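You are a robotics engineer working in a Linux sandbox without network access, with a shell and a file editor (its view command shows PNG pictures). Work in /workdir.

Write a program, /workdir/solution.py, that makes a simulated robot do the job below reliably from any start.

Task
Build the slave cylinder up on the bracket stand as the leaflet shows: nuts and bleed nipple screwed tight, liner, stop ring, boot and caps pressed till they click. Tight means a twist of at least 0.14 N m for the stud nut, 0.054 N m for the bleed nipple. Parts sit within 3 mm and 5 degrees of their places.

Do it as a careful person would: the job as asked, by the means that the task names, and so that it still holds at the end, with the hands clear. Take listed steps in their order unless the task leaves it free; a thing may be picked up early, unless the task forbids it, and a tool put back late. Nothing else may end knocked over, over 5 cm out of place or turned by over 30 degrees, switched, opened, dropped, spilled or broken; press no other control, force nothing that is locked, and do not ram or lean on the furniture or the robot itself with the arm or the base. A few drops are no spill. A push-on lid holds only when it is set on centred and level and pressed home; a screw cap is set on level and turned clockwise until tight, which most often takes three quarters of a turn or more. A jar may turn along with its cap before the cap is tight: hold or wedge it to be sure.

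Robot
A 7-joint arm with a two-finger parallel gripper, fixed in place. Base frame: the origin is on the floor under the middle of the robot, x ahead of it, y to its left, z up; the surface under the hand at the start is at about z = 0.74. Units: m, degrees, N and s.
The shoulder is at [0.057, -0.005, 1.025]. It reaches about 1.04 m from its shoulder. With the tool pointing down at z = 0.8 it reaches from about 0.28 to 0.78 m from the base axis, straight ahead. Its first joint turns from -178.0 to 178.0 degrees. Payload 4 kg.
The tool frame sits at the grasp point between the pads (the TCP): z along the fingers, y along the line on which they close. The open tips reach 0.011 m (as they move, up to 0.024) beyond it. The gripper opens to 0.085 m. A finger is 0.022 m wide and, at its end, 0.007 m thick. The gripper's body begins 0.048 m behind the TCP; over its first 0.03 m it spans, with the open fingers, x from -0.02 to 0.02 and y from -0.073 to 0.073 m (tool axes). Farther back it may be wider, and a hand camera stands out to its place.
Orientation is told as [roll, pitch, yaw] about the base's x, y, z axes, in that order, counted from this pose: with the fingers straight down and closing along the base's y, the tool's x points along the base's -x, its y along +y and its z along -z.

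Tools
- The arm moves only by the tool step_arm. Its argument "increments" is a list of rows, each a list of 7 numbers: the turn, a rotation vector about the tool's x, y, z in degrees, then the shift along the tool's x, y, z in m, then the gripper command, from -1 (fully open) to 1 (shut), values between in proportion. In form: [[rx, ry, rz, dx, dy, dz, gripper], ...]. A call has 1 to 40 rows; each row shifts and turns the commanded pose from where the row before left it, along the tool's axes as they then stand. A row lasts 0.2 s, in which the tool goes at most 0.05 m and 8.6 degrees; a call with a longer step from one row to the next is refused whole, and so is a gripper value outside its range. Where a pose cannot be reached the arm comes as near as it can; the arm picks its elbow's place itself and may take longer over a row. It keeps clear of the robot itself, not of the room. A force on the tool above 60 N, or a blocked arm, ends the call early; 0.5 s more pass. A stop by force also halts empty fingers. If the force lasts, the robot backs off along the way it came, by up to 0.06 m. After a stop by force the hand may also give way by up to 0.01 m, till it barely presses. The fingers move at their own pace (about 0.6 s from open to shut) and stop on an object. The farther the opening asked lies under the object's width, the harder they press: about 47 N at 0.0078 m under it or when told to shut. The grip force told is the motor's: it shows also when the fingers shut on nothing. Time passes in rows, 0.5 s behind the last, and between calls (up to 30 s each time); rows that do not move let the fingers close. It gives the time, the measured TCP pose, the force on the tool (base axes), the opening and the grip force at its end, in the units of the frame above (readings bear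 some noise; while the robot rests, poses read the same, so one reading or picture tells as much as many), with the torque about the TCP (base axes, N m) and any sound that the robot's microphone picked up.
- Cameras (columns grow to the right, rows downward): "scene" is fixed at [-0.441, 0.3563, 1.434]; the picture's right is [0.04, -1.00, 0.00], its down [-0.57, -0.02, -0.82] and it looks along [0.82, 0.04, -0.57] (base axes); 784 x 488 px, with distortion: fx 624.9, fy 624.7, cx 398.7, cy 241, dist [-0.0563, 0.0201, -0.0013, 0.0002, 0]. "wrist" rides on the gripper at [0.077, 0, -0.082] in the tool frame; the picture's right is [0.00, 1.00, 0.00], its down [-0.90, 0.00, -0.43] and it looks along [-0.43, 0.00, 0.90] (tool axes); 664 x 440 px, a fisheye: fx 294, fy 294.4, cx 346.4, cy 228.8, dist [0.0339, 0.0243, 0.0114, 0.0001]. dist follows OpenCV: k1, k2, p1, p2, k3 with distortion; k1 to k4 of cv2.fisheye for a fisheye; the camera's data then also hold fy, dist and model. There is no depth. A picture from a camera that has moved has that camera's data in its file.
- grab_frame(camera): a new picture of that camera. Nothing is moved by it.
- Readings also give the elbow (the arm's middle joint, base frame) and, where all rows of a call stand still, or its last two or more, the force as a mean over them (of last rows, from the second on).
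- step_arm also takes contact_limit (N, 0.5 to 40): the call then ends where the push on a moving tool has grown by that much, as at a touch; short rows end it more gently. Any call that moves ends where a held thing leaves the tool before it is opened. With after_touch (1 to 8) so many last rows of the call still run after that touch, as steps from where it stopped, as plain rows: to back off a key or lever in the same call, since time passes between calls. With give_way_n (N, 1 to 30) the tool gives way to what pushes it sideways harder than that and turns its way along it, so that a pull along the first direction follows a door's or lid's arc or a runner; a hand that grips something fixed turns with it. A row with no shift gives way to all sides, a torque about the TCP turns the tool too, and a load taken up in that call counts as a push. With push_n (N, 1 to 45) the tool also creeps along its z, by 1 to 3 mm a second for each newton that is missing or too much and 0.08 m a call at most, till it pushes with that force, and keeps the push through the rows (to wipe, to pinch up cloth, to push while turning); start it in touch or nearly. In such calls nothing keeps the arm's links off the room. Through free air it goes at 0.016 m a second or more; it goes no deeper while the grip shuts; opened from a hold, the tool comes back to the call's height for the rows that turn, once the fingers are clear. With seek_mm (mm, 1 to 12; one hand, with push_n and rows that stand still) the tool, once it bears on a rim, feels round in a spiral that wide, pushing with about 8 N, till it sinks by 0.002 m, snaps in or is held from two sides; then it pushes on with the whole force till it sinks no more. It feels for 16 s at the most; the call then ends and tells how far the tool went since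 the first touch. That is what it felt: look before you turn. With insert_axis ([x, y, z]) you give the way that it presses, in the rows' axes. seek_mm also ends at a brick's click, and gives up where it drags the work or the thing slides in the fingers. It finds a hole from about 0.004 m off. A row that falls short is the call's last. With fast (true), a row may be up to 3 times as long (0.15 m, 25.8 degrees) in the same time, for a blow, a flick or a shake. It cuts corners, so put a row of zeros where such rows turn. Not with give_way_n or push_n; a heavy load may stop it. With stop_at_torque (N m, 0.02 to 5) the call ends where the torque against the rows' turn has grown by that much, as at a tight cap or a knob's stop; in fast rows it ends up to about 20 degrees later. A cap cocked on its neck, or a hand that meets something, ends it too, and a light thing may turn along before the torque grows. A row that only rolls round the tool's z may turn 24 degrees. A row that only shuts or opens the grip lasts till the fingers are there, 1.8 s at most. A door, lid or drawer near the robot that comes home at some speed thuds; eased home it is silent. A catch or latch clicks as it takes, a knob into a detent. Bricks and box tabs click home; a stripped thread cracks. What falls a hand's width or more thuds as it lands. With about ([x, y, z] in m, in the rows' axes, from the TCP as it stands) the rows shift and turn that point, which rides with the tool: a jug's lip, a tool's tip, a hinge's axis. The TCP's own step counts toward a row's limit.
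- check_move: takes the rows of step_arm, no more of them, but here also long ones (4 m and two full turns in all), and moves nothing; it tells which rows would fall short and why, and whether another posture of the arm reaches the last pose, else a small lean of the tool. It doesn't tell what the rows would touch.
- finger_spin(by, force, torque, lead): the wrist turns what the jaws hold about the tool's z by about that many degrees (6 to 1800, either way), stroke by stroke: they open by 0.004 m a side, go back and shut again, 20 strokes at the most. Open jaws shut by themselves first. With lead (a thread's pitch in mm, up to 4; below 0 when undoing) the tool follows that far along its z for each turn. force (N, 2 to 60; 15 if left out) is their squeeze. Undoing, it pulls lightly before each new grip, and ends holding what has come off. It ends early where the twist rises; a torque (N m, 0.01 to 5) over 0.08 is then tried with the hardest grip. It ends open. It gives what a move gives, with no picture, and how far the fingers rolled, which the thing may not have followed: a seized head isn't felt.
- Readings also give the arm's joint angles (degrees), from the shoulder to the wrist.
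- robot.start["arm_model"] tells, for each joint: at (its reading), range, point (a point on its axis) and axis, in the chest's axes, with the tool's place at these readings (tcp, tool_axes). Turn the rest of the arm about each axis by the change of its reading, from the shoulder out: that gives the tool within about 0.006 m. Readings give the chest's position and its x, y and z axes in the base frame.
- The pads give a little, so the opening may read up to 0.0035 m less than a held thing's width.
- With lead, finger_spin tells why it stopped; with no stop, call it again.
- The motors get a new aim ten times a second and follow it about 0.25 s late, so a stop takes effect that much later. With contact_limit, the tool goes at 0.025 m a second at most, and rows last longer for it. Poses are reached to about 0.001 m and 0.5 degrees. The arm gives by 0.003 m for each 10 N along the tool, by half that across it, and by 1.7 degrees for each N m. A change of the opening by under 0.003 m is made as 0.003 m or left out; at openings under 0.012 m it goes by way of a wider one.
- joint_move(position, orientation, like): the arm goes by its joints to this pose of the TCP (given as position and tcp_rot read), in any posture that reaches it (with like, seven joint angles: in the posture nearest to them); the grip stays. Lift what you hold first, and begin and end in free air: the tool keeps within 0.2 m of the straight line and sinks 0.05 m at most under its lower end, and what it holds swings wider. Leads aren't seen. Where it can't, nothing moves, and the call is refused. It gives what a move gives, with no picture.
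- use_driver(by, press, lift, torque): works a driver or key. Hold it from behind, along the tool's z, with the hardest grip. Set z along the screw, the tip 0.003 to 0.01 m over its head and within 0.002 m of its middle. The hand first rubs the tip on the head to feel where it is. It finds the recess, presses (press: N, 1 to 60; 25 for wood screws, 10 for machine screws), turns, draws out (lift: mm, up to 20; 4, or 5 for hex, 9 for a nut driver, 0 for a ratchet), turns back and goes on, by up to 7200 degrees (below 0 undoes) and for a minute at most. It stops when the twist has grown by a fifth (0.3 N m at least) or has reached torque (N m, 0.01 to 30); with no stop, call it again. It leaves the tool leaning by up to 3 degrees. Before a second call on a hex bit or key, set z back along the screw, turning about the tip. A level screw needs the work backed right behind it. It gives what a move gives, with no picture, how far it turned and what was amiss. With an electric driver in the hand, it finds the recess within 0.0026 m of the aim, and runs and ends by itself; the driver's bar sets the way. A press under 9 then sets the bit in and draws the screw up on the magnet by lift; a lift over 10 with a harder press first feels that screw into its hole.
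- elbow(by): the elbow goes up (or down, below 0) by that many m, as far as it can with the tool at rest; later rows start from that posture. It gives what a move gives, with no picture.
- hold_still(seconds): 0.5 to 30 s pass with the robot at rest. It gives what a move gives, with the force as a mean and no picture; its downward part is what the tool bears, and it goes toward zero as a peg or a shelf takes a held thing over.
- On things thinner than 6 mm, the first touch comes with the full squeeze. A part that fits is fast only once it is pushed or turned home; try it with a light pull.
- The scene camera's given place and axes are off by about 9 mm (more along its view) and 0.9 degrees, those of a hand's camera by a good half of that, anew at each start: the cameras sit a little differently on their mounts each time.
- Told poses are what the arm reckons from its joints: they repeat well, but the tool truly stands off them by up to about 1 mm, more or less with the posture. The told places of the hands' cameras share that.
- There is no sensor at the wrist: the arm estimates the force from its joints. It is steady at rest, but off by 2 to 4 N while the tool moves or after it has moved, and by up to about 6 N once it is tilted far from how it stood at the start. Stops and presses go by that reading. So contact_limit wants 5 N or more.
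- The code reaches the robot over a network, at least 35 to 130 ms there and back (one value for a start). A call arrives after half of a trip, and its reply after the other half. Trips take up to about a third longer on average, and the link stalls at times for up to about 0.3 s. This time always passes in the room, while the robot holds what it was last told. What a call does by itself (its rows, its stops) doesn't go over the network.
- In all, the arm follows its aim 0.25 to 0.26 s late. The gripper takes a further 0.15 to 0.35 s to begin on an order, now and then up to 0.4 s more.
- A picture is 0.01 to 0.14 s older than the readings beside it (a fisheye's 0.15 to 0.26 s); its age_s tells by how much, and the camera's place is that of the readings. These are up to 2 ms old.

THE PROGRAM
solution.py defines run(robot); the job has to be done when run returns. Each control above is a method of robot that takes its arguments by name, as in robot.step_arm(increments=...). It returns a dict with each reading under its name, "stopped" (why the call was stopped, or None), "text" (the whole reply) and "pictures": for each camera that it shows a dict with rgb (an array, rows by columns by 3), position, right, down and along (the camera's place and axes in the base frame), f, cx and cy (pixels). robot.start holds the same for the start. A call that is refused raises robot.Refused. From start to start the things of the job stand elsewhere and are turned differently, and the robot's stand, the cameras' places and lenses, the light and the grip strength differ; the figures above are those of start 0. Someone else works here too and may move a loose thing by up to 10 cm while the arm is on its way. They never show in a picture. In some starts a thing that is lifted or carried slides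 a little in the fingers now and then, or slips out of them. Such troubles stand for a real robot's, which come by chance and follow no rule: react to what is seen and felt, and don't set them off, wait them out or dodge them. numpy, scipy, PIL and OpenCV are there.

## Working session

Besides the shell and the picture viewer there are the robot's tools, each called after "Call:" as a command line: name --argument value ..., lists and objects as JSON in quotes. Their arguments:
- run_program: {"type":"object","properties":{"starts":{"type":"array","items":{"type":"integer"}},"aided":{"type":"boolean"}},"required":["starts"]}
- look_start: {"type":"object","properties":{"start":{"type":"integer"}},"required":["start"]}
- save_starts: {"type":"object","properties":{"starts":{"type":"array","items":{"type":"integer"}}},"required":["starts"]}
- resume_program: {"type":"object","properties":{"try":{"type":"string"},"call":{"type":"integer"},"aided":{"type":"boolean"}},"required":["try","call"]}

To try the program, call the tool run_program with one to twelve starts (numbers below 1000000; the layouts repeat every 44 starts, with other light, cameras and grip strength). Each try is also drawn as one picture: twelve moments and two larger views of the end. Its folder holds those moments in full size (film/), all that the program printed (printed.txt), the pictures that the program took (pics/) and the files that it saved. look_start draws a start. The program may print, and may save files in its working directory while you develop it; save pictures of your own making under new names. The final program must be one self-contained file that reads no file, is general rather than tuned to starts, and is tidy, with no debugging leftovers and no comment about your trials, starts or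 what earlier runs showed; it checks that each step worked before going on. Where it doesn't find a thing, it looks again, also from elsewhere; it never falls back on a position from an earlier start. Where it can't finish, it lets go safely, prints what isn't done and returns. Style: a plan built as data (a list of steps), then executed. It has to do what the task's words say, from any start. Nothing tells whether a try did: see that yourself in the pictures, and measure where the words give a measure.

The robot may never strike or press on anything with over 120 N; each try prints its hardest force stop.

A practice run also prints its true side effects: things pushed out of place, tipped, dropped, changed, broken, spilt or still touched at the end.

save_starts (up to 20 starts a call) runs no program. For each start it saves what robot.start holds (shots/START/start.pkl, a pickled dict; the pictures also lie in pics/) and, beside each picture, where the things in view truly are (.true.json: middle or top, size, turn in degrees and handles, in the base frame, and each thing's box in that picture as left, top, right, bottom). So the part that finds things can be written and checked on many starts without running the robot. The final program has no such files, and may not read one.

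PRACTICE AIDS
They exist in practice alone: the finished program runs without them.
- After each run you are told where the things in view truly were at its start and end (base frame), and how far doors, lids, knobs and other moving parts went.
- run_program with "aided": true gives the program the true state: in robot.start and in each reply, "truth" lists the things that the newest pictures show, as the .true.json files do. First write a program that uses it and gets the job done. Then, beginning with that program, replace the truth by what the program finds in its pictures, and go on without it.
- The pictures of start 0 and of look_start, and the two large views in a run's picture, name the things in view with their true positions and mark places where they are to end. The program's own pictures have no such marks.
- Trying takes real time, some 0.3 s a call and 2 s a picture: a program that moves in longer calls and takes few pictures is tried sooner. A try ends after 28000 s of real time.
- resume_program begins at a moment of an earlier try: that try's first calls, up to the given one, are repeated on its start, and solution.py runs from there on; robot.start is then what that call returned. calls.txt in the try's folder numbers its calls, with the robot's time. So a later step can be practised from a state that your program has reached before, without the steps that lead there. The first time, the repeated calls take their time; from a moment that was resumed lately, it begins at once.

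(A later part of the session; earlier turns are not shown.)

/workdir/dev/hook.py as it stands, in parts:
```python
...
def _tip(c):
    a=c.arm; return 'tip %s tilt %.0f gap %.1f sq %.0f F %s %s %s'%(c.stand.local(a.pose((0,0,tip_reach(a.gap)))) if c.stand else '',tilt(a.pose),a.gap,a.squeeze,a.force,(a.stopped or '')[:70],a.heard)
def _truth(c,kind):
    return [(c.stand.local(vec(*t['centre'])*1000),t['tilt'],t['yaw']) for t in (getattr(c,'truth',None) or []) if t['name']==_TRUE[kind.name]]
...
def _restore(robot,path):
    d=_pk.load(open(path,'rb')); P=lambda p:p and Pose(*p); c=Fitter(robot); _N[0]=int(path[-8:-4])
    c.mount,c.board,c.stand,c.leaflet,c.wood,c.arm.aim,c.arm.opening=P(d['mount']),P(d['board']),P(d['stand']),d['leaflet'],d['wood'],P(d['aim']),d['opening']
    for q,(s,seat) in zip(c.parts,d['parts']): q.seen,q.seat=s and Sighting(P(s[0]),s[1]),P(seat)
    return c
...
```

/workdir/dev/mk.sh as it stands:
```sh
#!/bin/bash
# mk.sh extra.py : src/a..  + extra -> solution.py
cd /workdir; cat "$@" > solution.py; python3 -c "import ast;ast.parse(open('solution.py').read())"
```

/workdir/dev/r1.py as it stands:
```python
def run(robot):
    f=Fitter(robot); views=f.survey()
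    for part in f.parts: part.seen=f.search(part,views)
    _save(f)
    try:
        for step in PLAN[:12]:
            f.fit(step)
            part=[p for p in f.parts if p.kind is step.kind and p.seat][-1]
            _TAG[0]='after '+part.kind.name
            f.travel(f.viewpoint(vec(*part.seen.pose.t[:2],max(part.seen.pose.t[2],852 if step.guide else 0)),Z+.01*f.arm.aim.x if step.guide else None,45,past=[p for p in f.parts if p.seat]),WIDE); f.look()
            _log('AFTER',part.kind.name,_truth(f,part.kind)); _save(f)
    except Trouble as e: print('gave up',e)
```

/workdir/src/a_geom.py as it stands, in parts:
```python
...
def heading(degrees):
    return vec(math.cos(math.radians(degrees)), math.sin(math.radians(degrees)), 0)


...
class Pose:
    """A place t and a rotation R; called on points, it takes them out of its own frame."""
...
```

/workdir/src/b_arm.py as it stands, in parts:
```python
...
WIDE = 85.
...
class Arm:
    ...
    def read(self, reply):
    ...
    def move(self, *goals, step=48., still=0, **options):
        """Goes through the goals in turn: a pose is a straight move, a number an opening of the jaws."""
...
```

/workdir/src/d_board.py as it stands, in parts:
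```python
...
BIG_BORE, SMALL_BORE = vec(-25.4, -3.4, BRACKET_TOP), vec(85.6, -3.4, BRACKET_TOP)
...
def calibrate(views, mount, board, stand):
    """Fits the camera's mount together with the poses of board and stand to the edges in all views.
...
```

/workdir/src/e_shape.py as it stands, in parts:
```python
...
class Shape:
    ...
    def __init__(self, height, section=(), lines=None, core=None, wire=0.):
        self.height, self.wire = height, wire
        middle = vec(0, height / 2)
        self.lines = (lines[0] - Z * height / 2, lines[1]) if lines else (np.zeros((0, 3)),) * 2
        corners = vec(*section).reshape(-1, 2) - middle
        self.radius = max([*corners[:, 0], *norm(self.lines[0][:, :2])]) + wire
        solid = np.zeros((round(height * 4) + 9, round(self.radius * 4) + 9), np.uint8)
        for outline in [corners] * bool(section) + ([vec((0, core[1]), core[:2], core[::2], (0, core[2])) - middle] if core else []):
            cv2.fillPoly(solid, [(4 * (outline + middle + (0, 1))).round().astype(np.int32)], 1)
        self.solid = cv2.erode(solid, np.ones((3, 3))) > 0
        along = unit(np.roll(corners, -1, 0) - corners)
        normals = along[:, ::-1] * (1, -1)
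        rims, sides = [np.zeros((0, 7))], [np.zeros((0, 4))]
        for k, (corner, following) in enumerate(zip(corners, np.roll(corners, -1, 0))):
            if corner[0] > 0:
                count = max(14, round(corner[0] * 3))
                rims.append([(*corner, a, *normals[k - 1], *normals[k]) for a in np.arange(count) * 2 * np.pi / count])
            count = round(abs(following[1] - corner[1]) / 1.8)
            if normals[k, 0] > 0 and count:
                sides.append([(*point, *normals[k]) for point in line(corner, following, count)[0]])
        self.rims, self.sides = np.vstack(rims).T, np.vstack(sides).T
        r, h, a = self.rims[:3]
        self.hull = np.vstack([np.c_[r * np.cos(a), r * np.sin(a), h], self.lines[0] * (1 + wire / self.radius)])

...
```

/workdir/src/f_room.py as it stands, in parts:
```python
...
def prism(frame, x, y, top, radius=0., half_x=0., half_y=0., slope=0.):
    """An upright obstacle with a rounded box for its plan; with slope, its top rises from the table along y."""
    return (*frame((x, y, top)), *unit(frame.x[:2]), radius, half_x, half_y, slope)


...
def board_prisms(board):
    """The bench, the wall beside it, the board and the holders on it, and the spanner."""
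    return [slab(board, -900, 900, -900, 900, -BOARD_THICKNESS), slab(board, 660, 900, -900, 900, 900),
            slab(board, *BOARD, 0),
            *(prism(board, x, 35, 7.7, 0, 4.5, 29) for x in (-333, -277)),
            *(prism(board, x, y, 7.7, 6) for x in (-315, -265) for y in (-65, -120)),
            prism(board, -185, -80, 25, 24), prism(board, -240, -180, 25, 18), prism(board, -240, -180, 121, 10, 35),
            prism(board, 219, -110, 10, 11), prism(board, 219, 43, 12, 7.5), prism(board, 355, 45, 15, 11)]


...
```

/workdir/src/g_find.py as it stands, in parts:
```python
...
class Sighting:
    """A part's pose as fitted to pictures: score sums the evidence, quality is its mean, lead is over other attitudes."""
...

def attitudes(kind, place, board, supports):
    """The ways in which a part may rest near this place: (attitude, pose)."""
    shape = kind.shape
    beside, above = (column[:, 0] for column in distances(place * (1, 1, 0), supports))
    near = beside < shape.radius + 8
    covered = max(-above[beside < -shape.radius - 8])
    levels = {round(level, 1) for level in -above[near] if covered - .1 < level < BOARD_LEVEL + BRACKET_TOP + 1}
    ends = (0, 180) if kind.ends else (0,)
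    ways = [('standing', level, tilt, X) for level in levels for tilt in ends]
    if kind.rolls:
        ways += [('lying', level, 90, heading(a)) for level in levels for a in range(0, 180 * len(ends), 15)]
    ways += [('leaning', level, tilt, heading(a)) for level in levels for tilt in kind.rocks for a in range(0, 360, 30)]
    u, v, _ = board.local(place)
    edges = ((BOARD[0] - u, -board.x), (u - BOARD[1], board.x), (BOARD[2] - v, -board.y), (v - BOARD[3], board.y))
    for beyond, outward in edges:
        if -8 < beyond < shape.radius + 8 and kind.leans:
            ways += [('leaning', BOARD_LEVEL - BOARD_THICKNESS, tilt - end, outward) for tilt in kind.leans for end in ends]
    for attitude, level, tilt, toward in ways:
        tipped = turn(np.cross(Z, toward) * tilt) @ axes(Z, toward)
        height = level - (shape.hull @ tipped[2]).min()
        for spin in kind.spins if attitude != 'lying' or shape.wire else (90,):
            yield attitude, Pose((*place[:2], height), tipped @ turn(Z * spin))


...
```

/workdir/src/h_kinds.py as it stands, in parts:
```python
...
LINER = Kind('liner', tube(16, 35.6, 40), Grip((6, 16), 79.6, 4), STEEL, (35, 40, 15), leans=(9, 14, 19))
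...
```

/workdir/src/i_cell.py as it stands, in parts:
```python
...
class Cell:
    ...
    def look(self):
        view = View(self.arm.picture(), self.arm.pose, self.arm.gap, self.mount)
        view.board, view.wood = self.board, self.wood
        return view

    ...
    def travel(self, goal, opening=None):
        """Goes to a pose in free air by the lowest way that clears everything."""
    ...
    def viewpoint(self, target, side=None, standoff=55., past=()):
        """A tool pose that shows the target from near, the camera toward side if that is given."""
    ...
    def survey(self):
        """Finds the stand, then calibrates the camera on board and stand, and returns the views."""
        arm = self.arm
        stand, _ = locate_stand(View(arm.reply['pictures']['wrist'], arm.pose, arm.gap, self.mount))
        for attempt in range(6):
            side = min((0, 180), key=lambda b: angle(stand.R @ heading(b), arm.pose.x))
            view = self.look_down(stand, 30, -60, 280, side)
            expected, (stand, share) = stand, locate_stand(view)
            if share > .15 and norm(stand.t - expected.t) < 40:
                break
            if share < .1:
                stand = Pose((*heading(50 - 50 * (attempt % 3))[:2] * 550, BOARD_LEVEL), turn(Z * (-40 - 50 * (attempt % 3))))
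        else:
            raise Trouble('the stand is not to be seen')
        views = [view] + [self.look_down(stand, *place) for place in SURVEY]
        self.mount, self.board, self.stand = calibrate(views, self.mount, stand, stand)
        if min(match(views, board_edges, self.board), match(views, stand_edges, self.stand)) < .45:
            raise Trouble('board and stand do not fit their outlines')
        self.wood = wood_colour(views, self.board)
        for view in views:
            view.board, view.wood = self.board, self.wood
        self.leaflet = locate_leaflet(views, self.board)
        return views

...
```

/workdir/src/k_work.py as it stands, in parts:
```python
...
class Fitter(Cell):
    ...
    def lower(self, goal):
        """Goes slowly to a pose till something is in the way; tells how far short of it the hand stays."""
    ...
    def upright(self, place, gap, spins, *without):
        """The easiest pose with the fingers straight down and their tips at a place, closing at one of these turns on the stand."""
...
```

```bash
cd /workdir; python3 - <<'E'
def sub(f,a,b):
    s=open(f).read(); assert a in s,(f,a); open(f,'w').write(s.replace(a,b))
sub('src/e_shape.py',"self.lines[0] * (1 + wire / self.radius)])","self.lines[0] * (1 + wire / self.radius), -Z * height / 2])")
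sub('src/f_room.py',"for x in (-333, -277)),","for x in (-333, -277)), prism(board, -305, 35, 7.7, 0, 28, 10),")
sub('src/g_find.py','def attitudes(kind, place, board, supports):\n    """The ways in which a part may rest near this place','def attitudes(kind, place, reach, board, supports):\n    """The ways in which a part may rest within reach of this place')
sub('src/g_find.py',"near = beside < shape.radius + 8","near = beside < reach")
sub('src/g_find.py',"attitudes(kind, place, board, supports):\n        scores","attitudes(kind, place, reach, board, supports):\n        scores")
sub('src/i_cell.py',"calibrate(views, self.mount, stand, stand)","calibrate(views, self.mount, None, stand)")
E
dev/mk.sh src/*.py dev/hook.py dev/r1.py; cat runs/021_start3/log.txt | cut -c1-220; cat runs/021_start3/printed.txt
```

```text
  21     33 survey   cpu 3 pic 6
  24     45 inspect gasket True standing [-306.    36.2    6.9] tilt 0 q 0.47 lead 191 true [(array([-303.2,   35.2,    9. ]), 0, -45.0)] cpu 0 pic 7
  24     45 grasp_for gasket cost 0.6 tilt 0->0 open 62 drop 4.7 cpu 0 pic 7
  29     63 lower  short 0.0 tip [-303.5   35.6    4.5] tilt 0 gap 62.3 sq 0 F [-0.3  0.3  1.4]   cpu 0 pic 8
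  31     66 take gasket tip [-303.5   35.7   24.9] tilt 0 gap 49.6 sq 19 F [0.9 0.5 0.3]   cpu 0 pic 8
  35     76 gauge  stand [1.  0.9 1.1] match 0.58 guide None cpu 0 pic 9
  38     80 lower  short 13.6 tip [85.8 -3.1 82.6] tilt 0 gap 49.6 sq 18 F [1.1 0.6 2.2] stopped in row 3: the force on the tool changed by as much as was aske  cpu 0 pic 9
  38     80 TROUBLE set_down gasket the gasket does not go in | tip [85.8 -3.1 82.6] tilt 0 gap 49.6 sq 18 F [1.1 0.6 2.2] stopped in row 3: the force on the tool changed by as much as was aske  pic 9 [(array([ 83.1,  -4
gave up the gasket does not go in
```

Call:
run_program --starts '[3,4,6,8]' --aided true

```text
start 3: the program ran to its end; ended at 128 s after 70 calls; force stops 0; side effects: slave liner is still touched; picture: runs/022_start3/film.png
truly, at the start (base frame, m): flange gasket middle [0.199, 0.628, 0.761], turned -45.0 degrees; cylinder barrel middle [0.205, 0.464, 0.793], turned -45.0 degrees; thick washer middle [0.12, 0.566, 0.761], turned -45.0 degrees; thick washer middle [0.156, 0.53, 0.761], turned -45.0 degrees; return spring middle [0.709, 0.184, 0.769], turned 13.0 degrees; cup seal middle [0.517, 0.025, 0.757], turned -139.0 degrees; cylinder piston middle [0.522, 0.189, 0.765], turned -55.0 degrees; clutch rod middle [0.672, 0.17, 0.789], turned -45.0 degrees; steel liner middle [0.279, 0.541, 0.76], turned -45.0 degrees; stud nut middle [0.081, 0.527, 0.763], turned -45.0 degrees; stud nut middle [0.117, 0.491, 0.763], turned -45.0 degrees; brass stop ring middle [0.556, 0.282, 0.756], turned 135.0 degrees; bleed nipple middle [0.601, 0.265, 0.758], turned -110.0 degrees; red dust cap middle [0.546, -0.073, 0.746], turned -91.0 degrees; rubber boot middle [0.668, 0.072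, 0.77], turned -166.0 degrees; blue rod tip middle [0.636, 0.154, 0.76], turned -76.0 degrees
truly, at the end (base frame, m): flange gasket middle [0.45, 0.324, 0.821], turned -45.0 degrees; cylinder barrel middle [0.205, 0.464, 0.793], turned -45.0 degrees; thick washer middle [0.12, 0.566, 0.761], turned -45.0 degrees; thick washer middle [0.156, 0.53, 0.761], turned -45.0 degrees; return spring middle [0.709, 0.184, 0.769], turned 13.0 degrees; cup seal middle [0.517, 0.025, 0.757], turned -139.0 degrees; cylinder piston middle [0.522, 0.19, 0.765], turned -55.0 degrees; clutch rod middle [0.672, 0.17, 0.789], turned -45.0 degrees; steel liner middle [0.369, 0.404, 0.819], turned 105.0 degrees; stud nut middle [0.081, 0.527, 0.763], turned -45.0 degrees; stud nut middle [0.117, 0.491, 0.763], turned -45.0 degrees; brass stop ring middle [0.557, 0.282, 0.756], turned 135.0 degrees; bleed nipple middle [0.601, 0.265, 0.758], turned -110.0 degrees; red dust cap middle [0.546, -0.073, 0.746], turned -91.0 degrees; rubber boot middle [0.668, 0.072, 0.77], turned -166.0 degrees; blue rod tip middle [0.636, 0.154, 0.76], turned -76.0 degrees
gave up a move was stopped: stopped in row 2: the held thing left the tool; the commanded pose is now the measured one

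start 4: the program ran to its end; ended at 133 s after 72 calls; force stops 0; side effects: slave liner is still touched; picture: runs/022_start4/film.png
truly, at the start (base frame, m): flange gasket middle [0.235, 0.663, 0.761], turned -45.0 degrees; cylinder barrel middle [0.241, 0.5, 0.793], turned -45.0 degrees; thick washer middle [0.156, 0.601, 0.761], turned -45.0 degrees; thick washer middle [0.191, 0.566, 0.761], turned -45.0 degrees; return spring middle [0.576, 0.177, 0.769], turned 24.0 degrees; cup seal middle [0.564, 0.071, 0.757], turned -27.0 degrees; cylinder piston middle [0.624, 0.262, 0.765], turned -148.0 degrees; clutch rod middle [0.707, 0.205, 0.789], turned -45.0 degrees; steel liner middle [0.315, 0.576, 0.76], turned -45.0 degrees; stud nut middle [0.117, 0.562, 0.763], turned -45.0 degrees; stud nut middle [0.152, 0.527, 0.763], turned -45.0 degrees; brass stop ring middle [0.572, 0.295, 0.756], turned 112.0 degrees; bleed nipple middle [0.538, 0.044, 0.758], turned -169.0 degrees; red dust cap middle [0.605, 0.37, 0.758], turned 133.0 degrees; rubber boot middle [0.691, 0.1, 0.77], turned 149.0 degrees; blue rod tip middle [0.764, 0.21, 0.76], turned -11.0 degrees
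truly, at the end (base frame, m): flange gasket middle [0.484, 0.361, 0.821], turned -45.0 degrees; cylinder barrel middle [0.241, 0.5, 0.793], turned -45.0 degrees; thick washer middle [0.156, 0.601, 0.761], turned -45.0 degrees; thick washer middle [0.191, 0.566, 0.761], turned -45.0 degrees; return spring middle [0.576, 0.178, 0.769], turned 24.0 degrees; cup seal middle [0.564, 0.071, 0.757], turned -27.0 degrees; cylinder piston middle [0.624, 0.262, 0.765], turned -148.0 degrees; clutch rod middle [0.707, 0.205, 0.789], turned -45.0 degrees; steel liner middle [0.405, 0.44, 0.812], turned 105.0 degrees; stud nut middle [0.117, 0.562, 0.763], turned -45.0 degrees; stud nut middle [0.152, 0.527, 0.763], turned -45.0 degrees; brass stop ring middle [0.572, 0.295, 0.756], turned 112.0 degrees; bleed nipple middle [0.538, 0.044, 0.758], turned -169.0 degrees; red dust cap middle [0.605, 0.37, 0.758], turned 133.0 degrees; rubber boot middle [0.691, 0.1, 0.77], turned 149.0 degrees; blue rod tip middle [0.764, 0.21, 0.76], turned -11.0 degrees
gave up a move was stopped: stopped in row 2: the held thing left the tool; the commanded pose is now the measured one

start 6: the program ran to its end; ended at 130 s after 73 calls; force stops 0; side effects: slave liner is still touched; picture: runs/022_start6/film.png
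truly, at the start (base frame, m): flange gasket middle [0.199, 0.628, 0.761], turned -45.0 degrees; cylinder barrel middle [0.205, 0.464, 0.793], turned -45.0 degrees; thick washer middle [0.12, 0.566, 0.761], turned -45.0 degrees; thick washer middle [0.156, 0.53, 0.761], turned -45.0 degrees; return spring middle [0.713, 0.126, 0.769], turned -163.0 degrees; cup seal middle [0.662, 0.096, 0.757], turned -129.0 degrees; cylinder piston middle [0.45, 0.093, 0.765], turned 40.0 degrees; clutch rod middle [0.672, 0.17, 0.789], turned -45.0 degrees; steel liner middle [0.298, 0.559, 0.76], turned 50.0 degrees; stud nut middle [0.081, 0.527, 0.763], turned -45.0 degrees; stud nut middle [0.117, 0.491, 0.763], turned -45.0 degrees; brass stop ring middle [0.651, 0.216, 0.756], turned -11.0 degrees; bleed nipple middle [0.56, 0.112, 0.758], turned -78.0 degrees; red dust cap middle [0.482, 0.225, 0.758], turned -55.0 degrees; rubber boot middle [0.598, 0.177, 0.77], turned -93.0 degrees; blue rod tip middle [0.637, 0.036, 0.76], turned -72.0 degrees
truly, at the end (base frame, m): flange gasket middle [0.45, 0.324, 0.821], turned -45.0 degrees; cylinder barrel middle [0.205, 0.464, 0.793], turned -45.0 degrees; thick washer middle [0.12, 0.566, 0.761], turned -45.0 degrees; thick washer middle [0.156, 0.53, 0.761], turned -45.0 degrees; return spring middle [0.713, 0.126, 0.769], turned -163.0 degrees; cup seal middle [0.662, 0.096, 0.757], turned -129.0 degrees; cylinder piston middle [0.45, 0.093, 0.765], turned 40.0 degrees; clutch rod middle [0.672, 0.17, 0.789], turned -45.0 degrees; steel liner middle [0.369, 0.405, 0.82], turned -159.0 degrees; stud nut middle [0.081, 0.527, 0.763], turned -45.0 degrees; stud nut middle [0.117, 0.491, 0.763], turned -45.0 degrees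; brass stop ring middle [0.651, 0.216, 0.756], turned -11.0 degrees; bleed nipple middle [0.56, 0.112, 0.758], turned -78.0 degrees; red dust cap middle [0.482, 0.225, 0.758], turned -55.0 degrees; rubber boot middle [0.598, 0.178, 0.77], turned -93.0 degrees; blue rod tip middle [0.637, 0.036, 0.76], turned -72.0 degrees
gave up a move was stopped: stopped in row 2: the held thing left the tool; the commanded pose is now the measured one

start 8: the program ran to its end; ended at 131 s after 70 calls; force stops 0; side effects: none; picture: runs/022_start8/film.png
truly, at the start (base frame, m): flange gasket middle [0.164, 0.734, 0.761], turned -45.0 degrees; cylinder barrel middle [0.17, 0.57, 0.793], turned -45.0 degrees; thick washer middle [0.085, 0.672, 0.761], turned -45.0 degrees; thick washer middle [0.12, 0.636, 0.761], turned -45.0 degrees; return spring middle [0.55, 0.293, 0.769], turned -166.0 degrees; cup seal middle [0.641, 0.181, 0.757], turned 13.0 degrees; cylinder piston middle [0.449, 0.136, 0.765], turned -165.0 degrees; clutch rod middle [0.636, 0.276, 0.789], turned -45.0 degrees; steel liner middle [0.258, 0.639, 0.76], turned 126.0 degrees; stud nut middle [0.046, 0.633, 0.763], turned -45.0 degrees; stud nut middle [0.081, 0.598, 0.763], turned -45.0 degrees; brass stop ring middle [0.683, 0.26, 0.756], turned -44.0 degrees; bleed nipple middle [0.591, 0.112, 0.746], turned 156.0 degrees; red dust cap middle [0.553, 0.146, 0.758], turned 22.0 degrees; rubber boot middle [0.519, 0.078, 0.77], turned 159.0 degrees; blue rod tip middle [0.634, 0.333, 0.76], turned -17.0 degrees
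truly, at the end (base frame, m): flange gasket middle [0.413, 0.431, 0.821], turned -45.0 degrees; cylinder barrel middle [0.17, 0.57, 0.793], turned -45.0 degrees; thick washer middle [0.085, 0.672, 0.761], turned -45.0 degrees; thick washer middle [0.12, 0.636, 0.761], turned -45.0 degrees; return spring middle [0.55, 0.293, 0.769], turned -166.0 degrees; cup seal middle [0.641, 0.181, 0.757], turned 13.0 degrees; cylinder piston middle [0.449, 0.136, 0.765], turned -165.0 degrees; clutch rod middle [0.636, 0.276, 0.789], turned -45.0 degrees; steel liner middle [0.334, 0.511, 0.812], turned -84.0 degrees; stud nut middle [0.046, 0.633, 0.763], turned -45.0 degrees; stud nut middle [0.081, 0.598, 0.763], turned -45.0 degrees; brass stop ring middle [0.683, 0.26, 0.756], turned -44.0 degrees; bleed nipple middle [0.591, 0.112, 0.746], turned 156.0 degrees; red dust cap middle [0.553, 0.146, 0.758], turned 22.0 degrees; rubber boot middle [0.519, 0.078, 0.77], turned 159.0 degrees; blue rod tip middle [0.634, 0.333, 0.76], turned -17.0 degrees
gave up a move was stopped: stopped in row 1: the held thing left the tool; the commanded pose is now the measured one
```

```bash
cd /workdir; cut -c1-200 runs/022_start3/log.txt; cut -c1-200 runs/022_start4/log.txt | tail -12; cut -c1-200 runs/022_start8/log.txt | tail -9; tail -12 runs/022_start4/calls.txt | cut -c1-200
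```

```text
  21     33 survey   cpu 5 pic 6
  24     46 inspect gasket True standing [-305.4   36.     8.5] tilt 0 q 1.02 lead 299 true [(array([-303.2,   35.4,    9.1]), 0, -45.0)] cpu 0 pic 7
  24     46 grasp_for gasket cost 0.6 tilt 0->0 open 62 drop 4.7 cpu 0 pic 7
  29     56 lower  short 0.0 tip [-305.7   35.2    6.4] tilt 0 gap 62.3 sq 0 F [-0.1  0.6  0.3]   cpu 0 pic 8
  31     58 take gasket tip [-306.    35.1   27.2] tilt 0 gap 49.6 sq 4 F [ 1.7 -0.3  0.7]   cpu 0 pic 8
  35     64 gauge  stand [0.8 0.7 0.9] match 0.59 guide None cpu 0 pic 9
  38     69 lower  short 0.0 tip [84.9 -3.3 69.3] tilt 0 gap 49.3 sq 44 F [-1.7  1.6  2.3]   cpu 0 pic 9
  40     71 set_down gasket tip [85.7 -2.8 86.3] tilt 0 gap 57.1 sq 0 F [0.3 0.8 1.1]   cpu 0 pic 9
  40     71 fit gasket  cpu 1 pic 9
  42     73 AFTER gasket [(array([88.4, -3.1, 68.3]), 0, -45.0)]
  46     78 inspect liner True standing [-186.4   29.1    7.2] tilt 0 q 0.70 lead 343 true [(array([-185.9,   29.5,    7.3]), 0, -45.0)] cpu 0 pic 11
  46     78 grasp_for liner cost 1.9 tilt 0->0 open 85 drop 9.3 cpu 1 pic 11
  52     95 lower  short 0.0 tip [-185.1   30.2    8.5] tilt 0 gap 85.3 sq 0 F [ 0.2 -0.5  1.8]   cpu 0 pic 12
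  54     98 take liner tip [-185.    30.1   33.4] tilt 0 gap 79.5 sq 18 F [ 0.5 -0.7 -0.7]   cpu 0 pic 12
  58    111 gauge  stand [0.9 0.4 1.1] match 0.54 guide None cpu 0 pic 13
  60    114 lower  short 0.0 tip [-26.   -3.6  69.3] tilt 0 gap 79.5 sq 18 F [-1.5  0.2  2.8]   cpu 0 pic 13
  62    116 set_down liner tip [-25.   -3.2  89.5] tilt 0 gap 85.3 sq 0 F [-0.3 -0.6  0.5]   cpu 0 pic 13
  65    121 lower  short 11.3 tip [-25.4  -3.3  76.8] tilt 0 gap 65.3 sq 0 F [0.6 0.9 2.6] stopped in row 3: the force on the tool changed by as much as was aske  cpu 0 pic 13
  70    126    ! step_arm stopped in row 2: the held thing left the tool; the commanded pose is now the measured one None
  70    128 TROUBLE fit liner a move was stopped: stopped in row 2: the held thing left the tool; the commanded pose is now the measured one | tip [-26.2  -1.8  76.3] tilt 0 gap 62.3 sq 0 F [-0.7 -0.7
  40     77 fit gasket  cpu 1 pic 9
  42     79 AFTER gasket [(array([86.5, -4.3, 69.3]), 0, -45.0)]
  45     84 inspect liner True standing [-184.7   29.5    8.1] tilt 0 q 0.76 lead 366 true [(array([-185.7,   29.5,    8.3]), 0, -45.0)] cpu 0 pic 11
  45     84 grasp_for liner cost 1.9 tilt 0->0 open 85 drop 9.3 cpu 1 pic 11
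  51     97 lower  short 0.0 tip [-185.8   30.6    9.1] tilt 0 gap 85.2 sq 0 F [ 1.7 -1.4 -1.5]   cpu 0 pic 12
  53     99 take liner tip [-185.9   30.8   34.9] tilt 0 gap 79.7 sq 19 F [ 0.6  0.4 -1.7]   cpu 0 pic 12
  57    112 gauge  stand [-0.7 -0.3  0.4] match 0.52 guide None cpu 0 pic 13
  59    115 lower  short 0.0 tip [-26.3  -3.1  69.3] tilt 0 gap 79.7 sq 19 F [-0.7 -0.5 -1.4]   cpu 0 pic 13
  61    118 set_down liner tip [-25.3  -3.4  90. ] tilt 0 gap 85.2 sq 0 F [ 0.5 -1.3 -1.4]   cpu 0 pic 13
  64    124 lower  short 3.5 tip [-25.3  -3.1  69.1] tilt 0 gap 65.3 sq 0 F [ 2.2 -0.9  0.2] stopped in row 2: the force on the tool changed by as much as was aske  cpu 0 pic 13
  72    131    ! step_arm stopped in row 2: the held thing left the tool; the commanded pose is now the measured one snap
  72    133 TROUBLE fit liner a move was stopped: stopped in row 2: the held thing left the tool; the commanded pose is now the measured one | tip [-26.5   0.3  67.7] tilt 0 gap 65.3 sq 1 F [1.2 0.1 5
  52     99 lower  short 0.0 tip [-169.2   34.4    9.7] tilt 0 gap 84.7 sq 0 F [-0.7  0.2  1.1]   cpu 0 pic 12
  54    102 take liner tip [-169.7   34.6   34.1] tilt 0 gap 79.0 sq 16 F [-2.  -0.8 -1.7]   cpu 0 pic 12
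  58    115 gauge  stand [-0.   0.2  1.4] match 0.42 guide None cpu 0 pic 13
  60    118 lower  short 0.0 tip [-25.3  -3.6  68.6] tilt 0 gap 79.0 sq 17 F [-2.7 -1.  -0.9]   cpu 0 pic 13
  62    120 set_down liner tip [-25.2  -3.4  89.6] tilt 0 gap 85.1 sq 0 F [-0.5 -1.5 -1.6]   cpu 0 pic 13
  65    125 lower  short 0.0 tip [-25.3  -3.3  68.9] tilt 0 gap 65.7 sq 1 F [-0.5  1.2  4. ]   cpu 0 pic 13
  69    128    ! step_arm None snap
  70    130    ! step_arm stopped in row 1: the held thing left the tool; the commanded pose is now the measured one None
  70    131 TROUBLE fit liner a move was stopped: stopped in row 1: the held thing left the tool; the commanded pose is now the measured one | tip [-25.5  -4.2  91.5] tilt 0 gap 66.1 sq 0 F [-1.9 -1.3
61 117.5 s step_arm
62 119.5 s step_arm
63 122.2 s step_arm
64 123.6 s step_arm
65 124.6 s step_arm
66 125.6 s step_arm
67 126.5 s step_arm
68 128.0 s step_arm
69 129.0 s step_arm
70 130.0 s step_arm
71 131.0 s step_arm
72 132.7 s step_arm
```

```bash
cd /workdir; ls runs/022_start3 runs/022_start3/film; cut -c1-200 runs/022_start6/log.txt | tail -7; grep -h -i liner runs/0{09,10,11,12}_start3/printed.txt | cut -c1-250 | head -30
```

```text
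runs/022_start3:
calls.txt
data.pkl
film
film.png
log.txt
pics
printed.txt
solution.py
state0021.pkl
state0040.pkl
state0042.pkl

runs/022_start3/film:
00_0s.png
01_14s.png
02_21s.png
03_33s.png
04_50s.png
05_56s.png
06_69s.png
07_74s.png
08_90s.png
09_109s.png
10_116s.png
11_128s.png
  54     97 take liner tip [-185.6   57.4   33. ] tilt 0 gap 79.0 sq 21 F [ 1.1  0.4 -0.8]   cpu 0 pic 12
  58    110 gauge  stand [ 0.2 -0.5  1.2] match 0.43 guide None cpu 0 pic 13
  60    113 lower  short 0.0 tip [-26.6  -3.3  69.2] tilt 0 gap 79.0 sq 20 F [-0.4  0.4  1.4]   cpu 0 pic 13
  62    115 set_down liner tip [-25.4  -3.3  89.4] tilt 0 gap 85.3 sq 0 F [ 1.1 -0.4 -0.1]   cpu 0 pic 13
  65    120 lower  short 11.4 tip [-25.6  -3.   76.9] tilt 0 gap 65.1 sq 0 F [0.9 0.  0.2] stopped in row 3: the force on the tool changed by as much as was aske  cpu 0 pic 13
  73    127    ! step_arm stopped in row 2: the held thing left the tool; the commanded pose is now the measured one None
  73    130 TROUBLE fit liner a move was stopped: stopped in row 2: the held thing left the tool; the commanded pose is now the measured one | tip [-27.    2.7  72.6] tilt 1 gap 63.2 sq 0 F [0.7 0.7 2
liner at t 74.5 tip [-185.05   31.25   26.15] a [-0.2  0.2  0.2] F [1.9, -0.2, 0.9] T [-0.05, 0.23, 0.01] gap 0.0853 gf 0.4 stopped in row 4: the force on the tool changed by as much as was asked; the commanded pose now lies on the row's line, as far
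liner gripped t 76.4 tip [-184.91   30.64   23.33] a [-0.3  0.3  0.2] F [3.2, 0.9, 3.6] T [0.11, 0.28, -0.01] gap 0.076 gf 0.1  
liner lifted t 78.2 tip [-185.19   29.31   52.43] a [-0.1  0.1  0.2] F [-0.2, 0.0, 0.5] T [0.0, -0.01, 0.08] gap 0.076 gf 0.1  
    steel liner [-185.3   29.8    7.7] -45.0 0 [0.752, 0.768]
    steel liner [-185.3   29.8    7.7] -45.0 0 [0.752, 0.768]
liner at t 40.6 tip [-185.24   29.54   11.05] a [-0.1 -0.1  0.1] F [0.9, -0.3, 1.2] T [0.1, 0.08, 0.0] gap 0.0853 gf 0.1  
liner gripped t 42.3 tip [-185.17   29.61    8.87] a [-0.1 -0.1  0.1] F [1.1, -0.1, 1.4] T [0.08, 0.04, 0.08] gap 0.0795 gf 17.9  
liner lifted t 44.1 tip [-184.96   29.83   38.97] a [-0.1 -0.1  0.1] F [1.4, 0.0, -1.1] T [0.08, 0.25, -0.01] gap 0.0795 gf 17.4  
    steel liner [-25.5  -2.7  60.6] -135.0 0 [0.805, 0.821]
    steel liner [-24.7  -3.4  59.7] -135.0 0 [0.804, 0.82]
```

View /workdir/runs/022_start3/film.png

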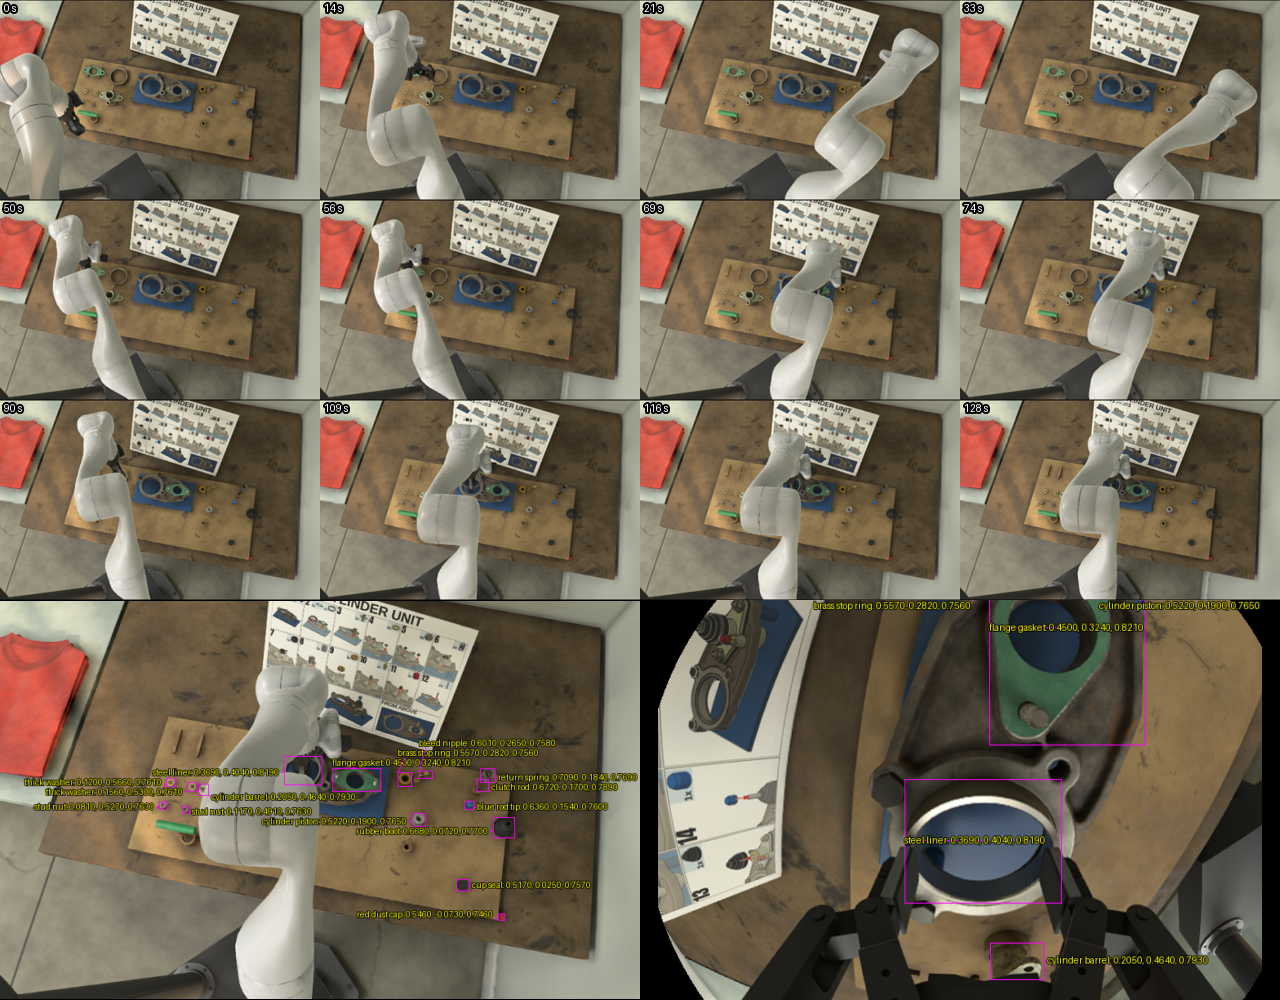

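```bash
cd /workdir; cat > dev/e20.py <<'E'
def run(robot):
    f=_restore(robot,'/workdir/runs/022_start3/state0042.pkl'); f.arm.aim=f.arm.pose; f.arm.opening=85
    part=f.parts[1]; part.seen=Sighting(f.stand*Pose((*BIG_BORE[:2],68)),'standing'); part.seat=Pose((*BIG_BORE[:2],60.2))
    home=f.arm.aim
    f.travel(f.viewpoint(part.seen.pose.t,-f.stand.y,45,past=[part]),WIDE); f.look(); print([t for t in f.truth if 'liner' in t['name']],_truth(f,LINER))
    tool=f.upright(part.seen.pose(Z*8),71,range(0,360,15),part)
    f.travel(tool+Z*14,71); f.lower(tool+-Z*12); print(_tip(f))
    for k in range(14):
        f.arm.move(f.arm.aim+-Z*2,still=1); print(_tip(f))
        if f.arm.heard or f.arm.force[2]>50: break
    f.arm.move(tool+Z*14); f.look(); print(_truth(f,LINER))
E
dev/mk.sh src/*.py dev/hook.py dev/e20.py
```

```text
(no output)
```

Call:
resume_program --try "022_start3" --call 62 --aided true

```text
start 3: the program ran to its end; ended at 158 s after 26 calls; force stops 0; side effects: none; picture: runs/023_start3/film.png
truly, at the start (base frame, m): flange gasket middle [0.199, 0.628, 0.761], turned -45.0 degrees; cylinder barrel middle [0.205, 0.464, 0.793], turned -45.0 degrees; thick washer middle [0.12, 0.566, 0.761], turned -45.0 degrees; thick washer middle [0.156, 0.53, 0.761], turned -45.0 degrees; return spring middle [0.709, 0.184, 0.769], turned 13.0 degrees; cup seal middle [0.517, 0.025, 0.757], turned -139.0 degrees; cylinder piston middle [0.522, 0.189, 0.765], turned -55.0 degrees; clutch rod middle [0.672, 0.17, 0.789], turned -45.0 degrees; steel liner middle [0.279, 0.541, 0.76], turned -45.0 degrees; stud nut middle [0.081, 0.527, 0.763], turned -45.0 degrees; stud nut middle [0.117, 0.491, 0.763], turned -45.0 degrees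; brass stop ring middle [0.556, 0.282, 0.756], turned 135.0 degrees; bleed nipple middle [0.601, 0.265, 0.758], turned -110.0 degrees; red dust cap middle [0.546, -0.073, 0.746], turned -91.0 degrees; rubber boot middle [0.668, 0.072, 0.77], turned -166.0 degrees; blue rod tip middle [0.636, 0.154, 0.76], turned -76.0 degrees
truly, at the end (base frame, m): flange gasket middle [0.45, 0.324, 0.821], turned -45.0 degrees; cylinder barrel middle [0.205, 0.464, 0.793], turned -45.0 degrees; thick washer middle [0.12, 0.566, 0.761], turned -45.0 degrees; thick washer middle [0.155, 0.53, 0.761], turned -45.0 degrees; return spring middle [0.708, 0.184, 0.769], turned 13.0 degrees; cup seal middle [0.517, 0.025, 0.757], turned -139.0 degrees; cylinder piston middle [0.522, 0.189, 0.765], turned -55.0 degrees; clutch rod middle [0.672, 0.17, 0.789], turned -45.0 degrees; steel liner middle [0.369, 0.405, 0.813], turned 106.0 degrees; stud nut middle [0.081, 0.527, 0.763], turned -45.0 degrees; stud nut middle [0.117, 0.491, 0.763], turned -45.0 degrees; brass stop ring middle [0.556, 0.282, 0.756], turned 135.0 degrees; bleed nipple middle [0.601, 0.265, 0.758], turned -110.0 degrees; red dust cap middle [0.546, -0.073, 0.746], turned -91.0 degrees; rubber boot middle [0.667, 0.072, 0.77], turned -166.0 degrees; blue rod tip middle [0.636, 0.154, 0.76], turned -76.0 degrees
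[{'name': 'steel liner', 'centre': [0.369, 0.404, 0.819], 'size': [0.08, 0.08, 0.016], 'yaw': 105.0, 'tilt': 11, 'foot_top_z': [0.801, 0.838]}] [(array([-25.4,  -3.8,  66.3]), 11, 105.0)]
tip [-24.4  -1.2  70.9] tilt 0 gap 71.9 sq 3 F [4.8 2.4 0.7] stopped in row 4: the force on the tool changed by as much as was aske 
tip [-24.2  -1.5  70.4] tilt 0 gap 72.5 sq 4 F [6.7 4.3 0.7]  
tip [-24.    0.1  68. ] tilt 0 gap 69.3 sq 4 F [6.7 5.1 1.5]  
tip [-24.1  -0.3  68. ] tilt 0 gap 70.5 sq 6 F [6.7 2.8 4.7]  
tip [-24.1  -0.3  67.9] tilt 0 gap 70.5 sq 7 F [6.6 1.9 6.6]  
tip [-24.2  -0.3  67.8] tilt 0 gap 70.5 sq 6 F [ 5.7  0.8 10.2]  
tip [-24.2  -0.3  67.7] tilt 0 gap 70.8 sq 7 F [ 4.6 -0.4 13.5]  
tip [-24.2  -0.3  67.6] tilt 0 gap 70.8 sq 8 F [ 3.7 -1.5 17.3]  
tip [-24.2  -0.5  67.7] tilt 0 gap 71.3 sq 9 F [ 2.9 -2.6 20.8]  
tip [-24.3   0.1  67.5] tilt 0 gap 70.5 sq 11 F [ 3.3 -2.  24.5]  
tip [-24.4  -0.2  67.3] tilt 0 gap 70.5 sq 11 F [ 3.  -2.7 27.1]  
tip [-24.5  -0.2  67.2] tilt 0 gap 70.8 sq 12 F [ 2.1 -3.6 30.6]  
tip [-23.8   1.6  66.8] tilt 1 gap 75.1 sq 13 F [ 5.5 -0.2 26.7]  
tip [-23.9   4.6  65.2] tilt 3 gap 71.3 sq 0 F [-2.   0.1  4. ] stopped in row 1: the held thing left the tool; the commanded pose is  
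tip [-23.9   5.7  65.1] tilt 3 gap 71.6 sq 2 F [-2.5  0.1  6.3]  
[(array([-26.1,  -3.1,  60.3]), 0, 106.0)]
```

```bash
cd /workdir; cat > dev/e20.py <<'E'
def run(robot):
    f=_restore(robot,'/workdir/runs/022_start3/state0042.pkl'); f.arm.aim=f.arm.pose; f.arm.opening=85
    part=f.parts[1]; part.seen=Sighting(f.stand*Pose((*BIG_BORE[:2],72)),'standing'); part.seat=Pose((*BIG_BORE[:2],60.2))
    for a in (270,180,90,0,270):
        tool=f.upright(f.stand(BIG_BORE+heading(a)*33+Z*20),0,(a,a+180),part)
        f.travel(tool,.01); f.lower(tool+-Z*22); print(a,_tip(f)); f.arm.move(tool); f.look(); print(_truth(f,LINER))
    f.lower(tool+-Z*22)
    for k in range(18):
        f.arm.move(f.arm.aim+-Z*2,still=1); print(_tip(f))
        if f.arm.heard or f.arm.force[2]>50: break
    f.arm.move(tool+Z*14); f.look(); print(_truth(f,LINER))
E
dev/mk.sh src/*.py dev/hook.py dev/e20.py
```

```text
(no output)
```

Call:
resume_program --try "022_start3" --call 62 --aided true

```text
start 3: the program ran to its end; ended at 196 s after 55 calls; force stops 0; side effects: none; picture: runs/024_start3/film.png
truly, at the start (base frame, m): flange gasket middle [0.199, 0.628, 0.761], turned -45.0 degrees; cylinder barrel middle [0.205, 0.464, 0.793], turned -45.0 degrees; thick washer middle [0.12, 0.566, 0.761], turned -45.0 degrees; thick washer middle [0.156, 0.53, 0.761], turned -45.0 degrees; return spring middle [0.709, 0.184, 0.769], turned 13.0 degrees; cup seal middle [0.517, 0.025, 0.757], turned -139.0 degrees; cylinder piston middle [0.522, 0.189, 0.765], turned -55.0 degrees; clutch rod middle [0.672, 0.17, 0.789], turned -45.0 degrees; steel liner middle [0.279, 0.541, 0.76], turned -45.0 degrees; stud nut middle [0.081, 0.527, 0.763], turned -45.0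 degrees; stud nut middle [0.117, 0.491, 0.763], turned -45.0 degrees; brass stop ring middle [0.556, 0.282, 0.756], turned 135.0 degrees; bleed nipple middle [0.601, 0.265, 0.758], turned -110.0 degrees; red dust cap middle [0.546, -0.073, 0.746], turned -91.0 degrees; rubber boot middle [0.668, 0.072, 0.77], turned -166.0 degrees; blue rod tip middle [0.636, 0.154, 0.76], turned -76.0 degrees
truly, at the end (base frame, m): flange gasket middle [0.45, 0.325, 0.821], turned -45.0 degrees; cylinder barrel middle [0.205, 0.465, 0.793], turned -45.0 degrees; thick washer middle [0.12, 0.566, 0.761], turned -45.0 degrees; thick washer middle [0.156, 0.531, 0.761], turned -45.0 degrees; return spring middle [0.709, 0.184, 0.769], turned 13.0 degrees; cup seal middle [0.517, 0.025, 0.757], turned -139.0 degrees; cylinder piston middle [0.522, 0.19, 0.765], turned -55.0 degrees; clutch rod middle [0.672, 0.17, 0.789], turned -45.0 degrees; steel liner middle [0.369, 0.405, 0.818], turned 105.0 degrees; stud nut middle [0.081, 0.527, 0.763], turned -45.0 degrees; stud nut middle [0.117, 0.492, 0.763], turned -45.0 degrees; brass stop ring middle [0.557, 0.282, 0.756], turned 135.0 degrees; bleed nipple middle [0.601, 0.265, 0.758], turned -110.0 degrees; red dust cap middle [0.546, -0.073, 0.746], turned -91.0 degrees; rubber boot middle [0.668, 0.072, 0.77], turned -166.0 degrees; blue rod tip middle [0.637, 0.154, 0.76], turned -76.0 degrees
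270 tip [-25.7 -36.6  73.6] tilt 0 gap 0.0 sq 36 F [ 1.3 -0.3  1.2] stopped in row 3: the force on the tool changed by as much as was aske 
[(array([-25.4,  -3.8,  66.3]), 11, 105.0)]
180 tip [-58.1  -2.8  68.1] tilt 0 gap 0.0 sq 37 F [ 0.8 -0.6  4.4]  
[(array([-25.4,  -3.8,  66.3]), 11, 105.0)]
90 tip [-25.6  29.5  77.2] tilt 0 gap 0.0 sq 37 F [ 0.9 -0.2  1.1] stopped in row 3: the force on the tool changed by as much as was aske 
[(array([-25.4,  -3.8,  66.3]), 11, 105.0)]
0 tip [ 7.7 -3.2 81.6] tilt 0 gap 0.0 sq 37 F [0.9 0.3 2.5] stopped in row 3: the force on the tool changed by as much as was aske 
[(array([-25.4,  -3.8,  66.3]), 11, 105.0)]
270 tip [-25.1 -36.7  73.8] tilt 0 gap 0.0 sq 37 F [-1.2  0.2  1.5] stopped in row 3: the force on the tool changed by as much as was aske 
[(array([-25.4,  -3.8,  66.3]), 11, 105.0)]
tip [-25.3 -35.8  73.6] tilt 0 gap 0.0 sq 37 F [-0.7 -0.4  5.2]  
tip [-25.4 -35.8  73.5] tilt 0 gap 0.0 sq 37 F [-1.4 -1.3  8.9]  
tip [-25.4 -35.8  73.4] tilt 0 gap 0.0 sq 37 F [-2.  -2.1 12.6]  
tip [-25.4 -35.8  73.4] tilt 0 gap 0.0 sq 37 F [-2.8 -3.  16.4]  
tip [-25.4 -35.8  73.3] tilt 0 gap 0.0 sq 37 F [-3.4 -3.8 19.9]  
tip [-25.4 -35.8  73.2] tilt 0 gap 0.0 sq 37 F [-4.  -4.7 23.7]  
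tip [-25.3 -35.8  73.2] tilt 0 gap 0.0 sq 36 F [-4.7 -5.6 27.6]  
tip [-25.3 -36.   73. ] tilt 0 gap 0.0 sq 36 F [-5.4 -6.5 31.6]  
tip [-25.3 -36.   73. ] tilt 0 gap 0.0 sq 36 F [-5.8 -6.8 33.2]  
tip [-25.3 -36.   72.9] tilt 0 gap 0.0 sq 37 F [-6.4 -7.7 36.9]  
tip [-24.9 -35.2  67.6] tilt 0 gap 0.0 sq 36 F [-3.8 -9.  31.8]  
tip [-24.8 -35.2  67.6] tilt 0 gap 0.0 sq 36 F [-3.9 -9.  35. ]  
tip [-24.8 -35.2  67.5] tilt 0 gap 0.0 sq 36 F [-4.4 -9.8 38.6]  
tip [-24.8 -35.2  67.4] tilt 0 gap 0.0 sq 35 F [ -5.  -10.7  42.4]  
tip [-24.8 -35.2  67.4] tilt 0 gap 0.0 sq 36 F [ -5.6 -11.7  46.1]  
tip [-24.8 -35.1  67.3] tilt 0 gap 0.0 sq 36 F [ -6.4 -11.6  49.9]  
tip [-24.8 -35.   67.3] tilt 0 gap 0.0 sq 36 F [ -6.8 -12.4  53.8]  
[(array([-26.1,  -3.1,  65.3]), 9, 105.0)]
```

```bash
cd /workdir; cat > dev/e20.py <<'E'
def run(robot):
    f=_restore(robot,'/workdir/runs/022_start3/state0042.pkl'); f.arm.aim=f.arm.pose; f.arm.opening=85
    part=f.parts[1]; part.seen=Sighting(f.stand*Pose((*BIG_BORE[:2],72)),'standing'); part.seat=Pose((*BIG_BORE[:2],60.2))
    for a in (0,180):
        tool=f.upright(f.stand(BIG_BORE+heading(a)*30+Z*20),0,(a,a+180),part)
        f.travel(tool,.01); f.lower(tool+-Z*22); print(a,_tip(f))
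        for k in range(18):
            f.arm.move(f.arm.aim+-Z*3,still=1); print(_tip(f))
            if f.arm.heard or f.arm.force[2]>40: break
        h=f.arm.heard
        f.arm.move(tool); f.look(); print(_truth(f,LINER))
        if h: break
E
dev/mk.sh src/*.py dev/hook.py dev/e20.py
```

```text
(no output)
```

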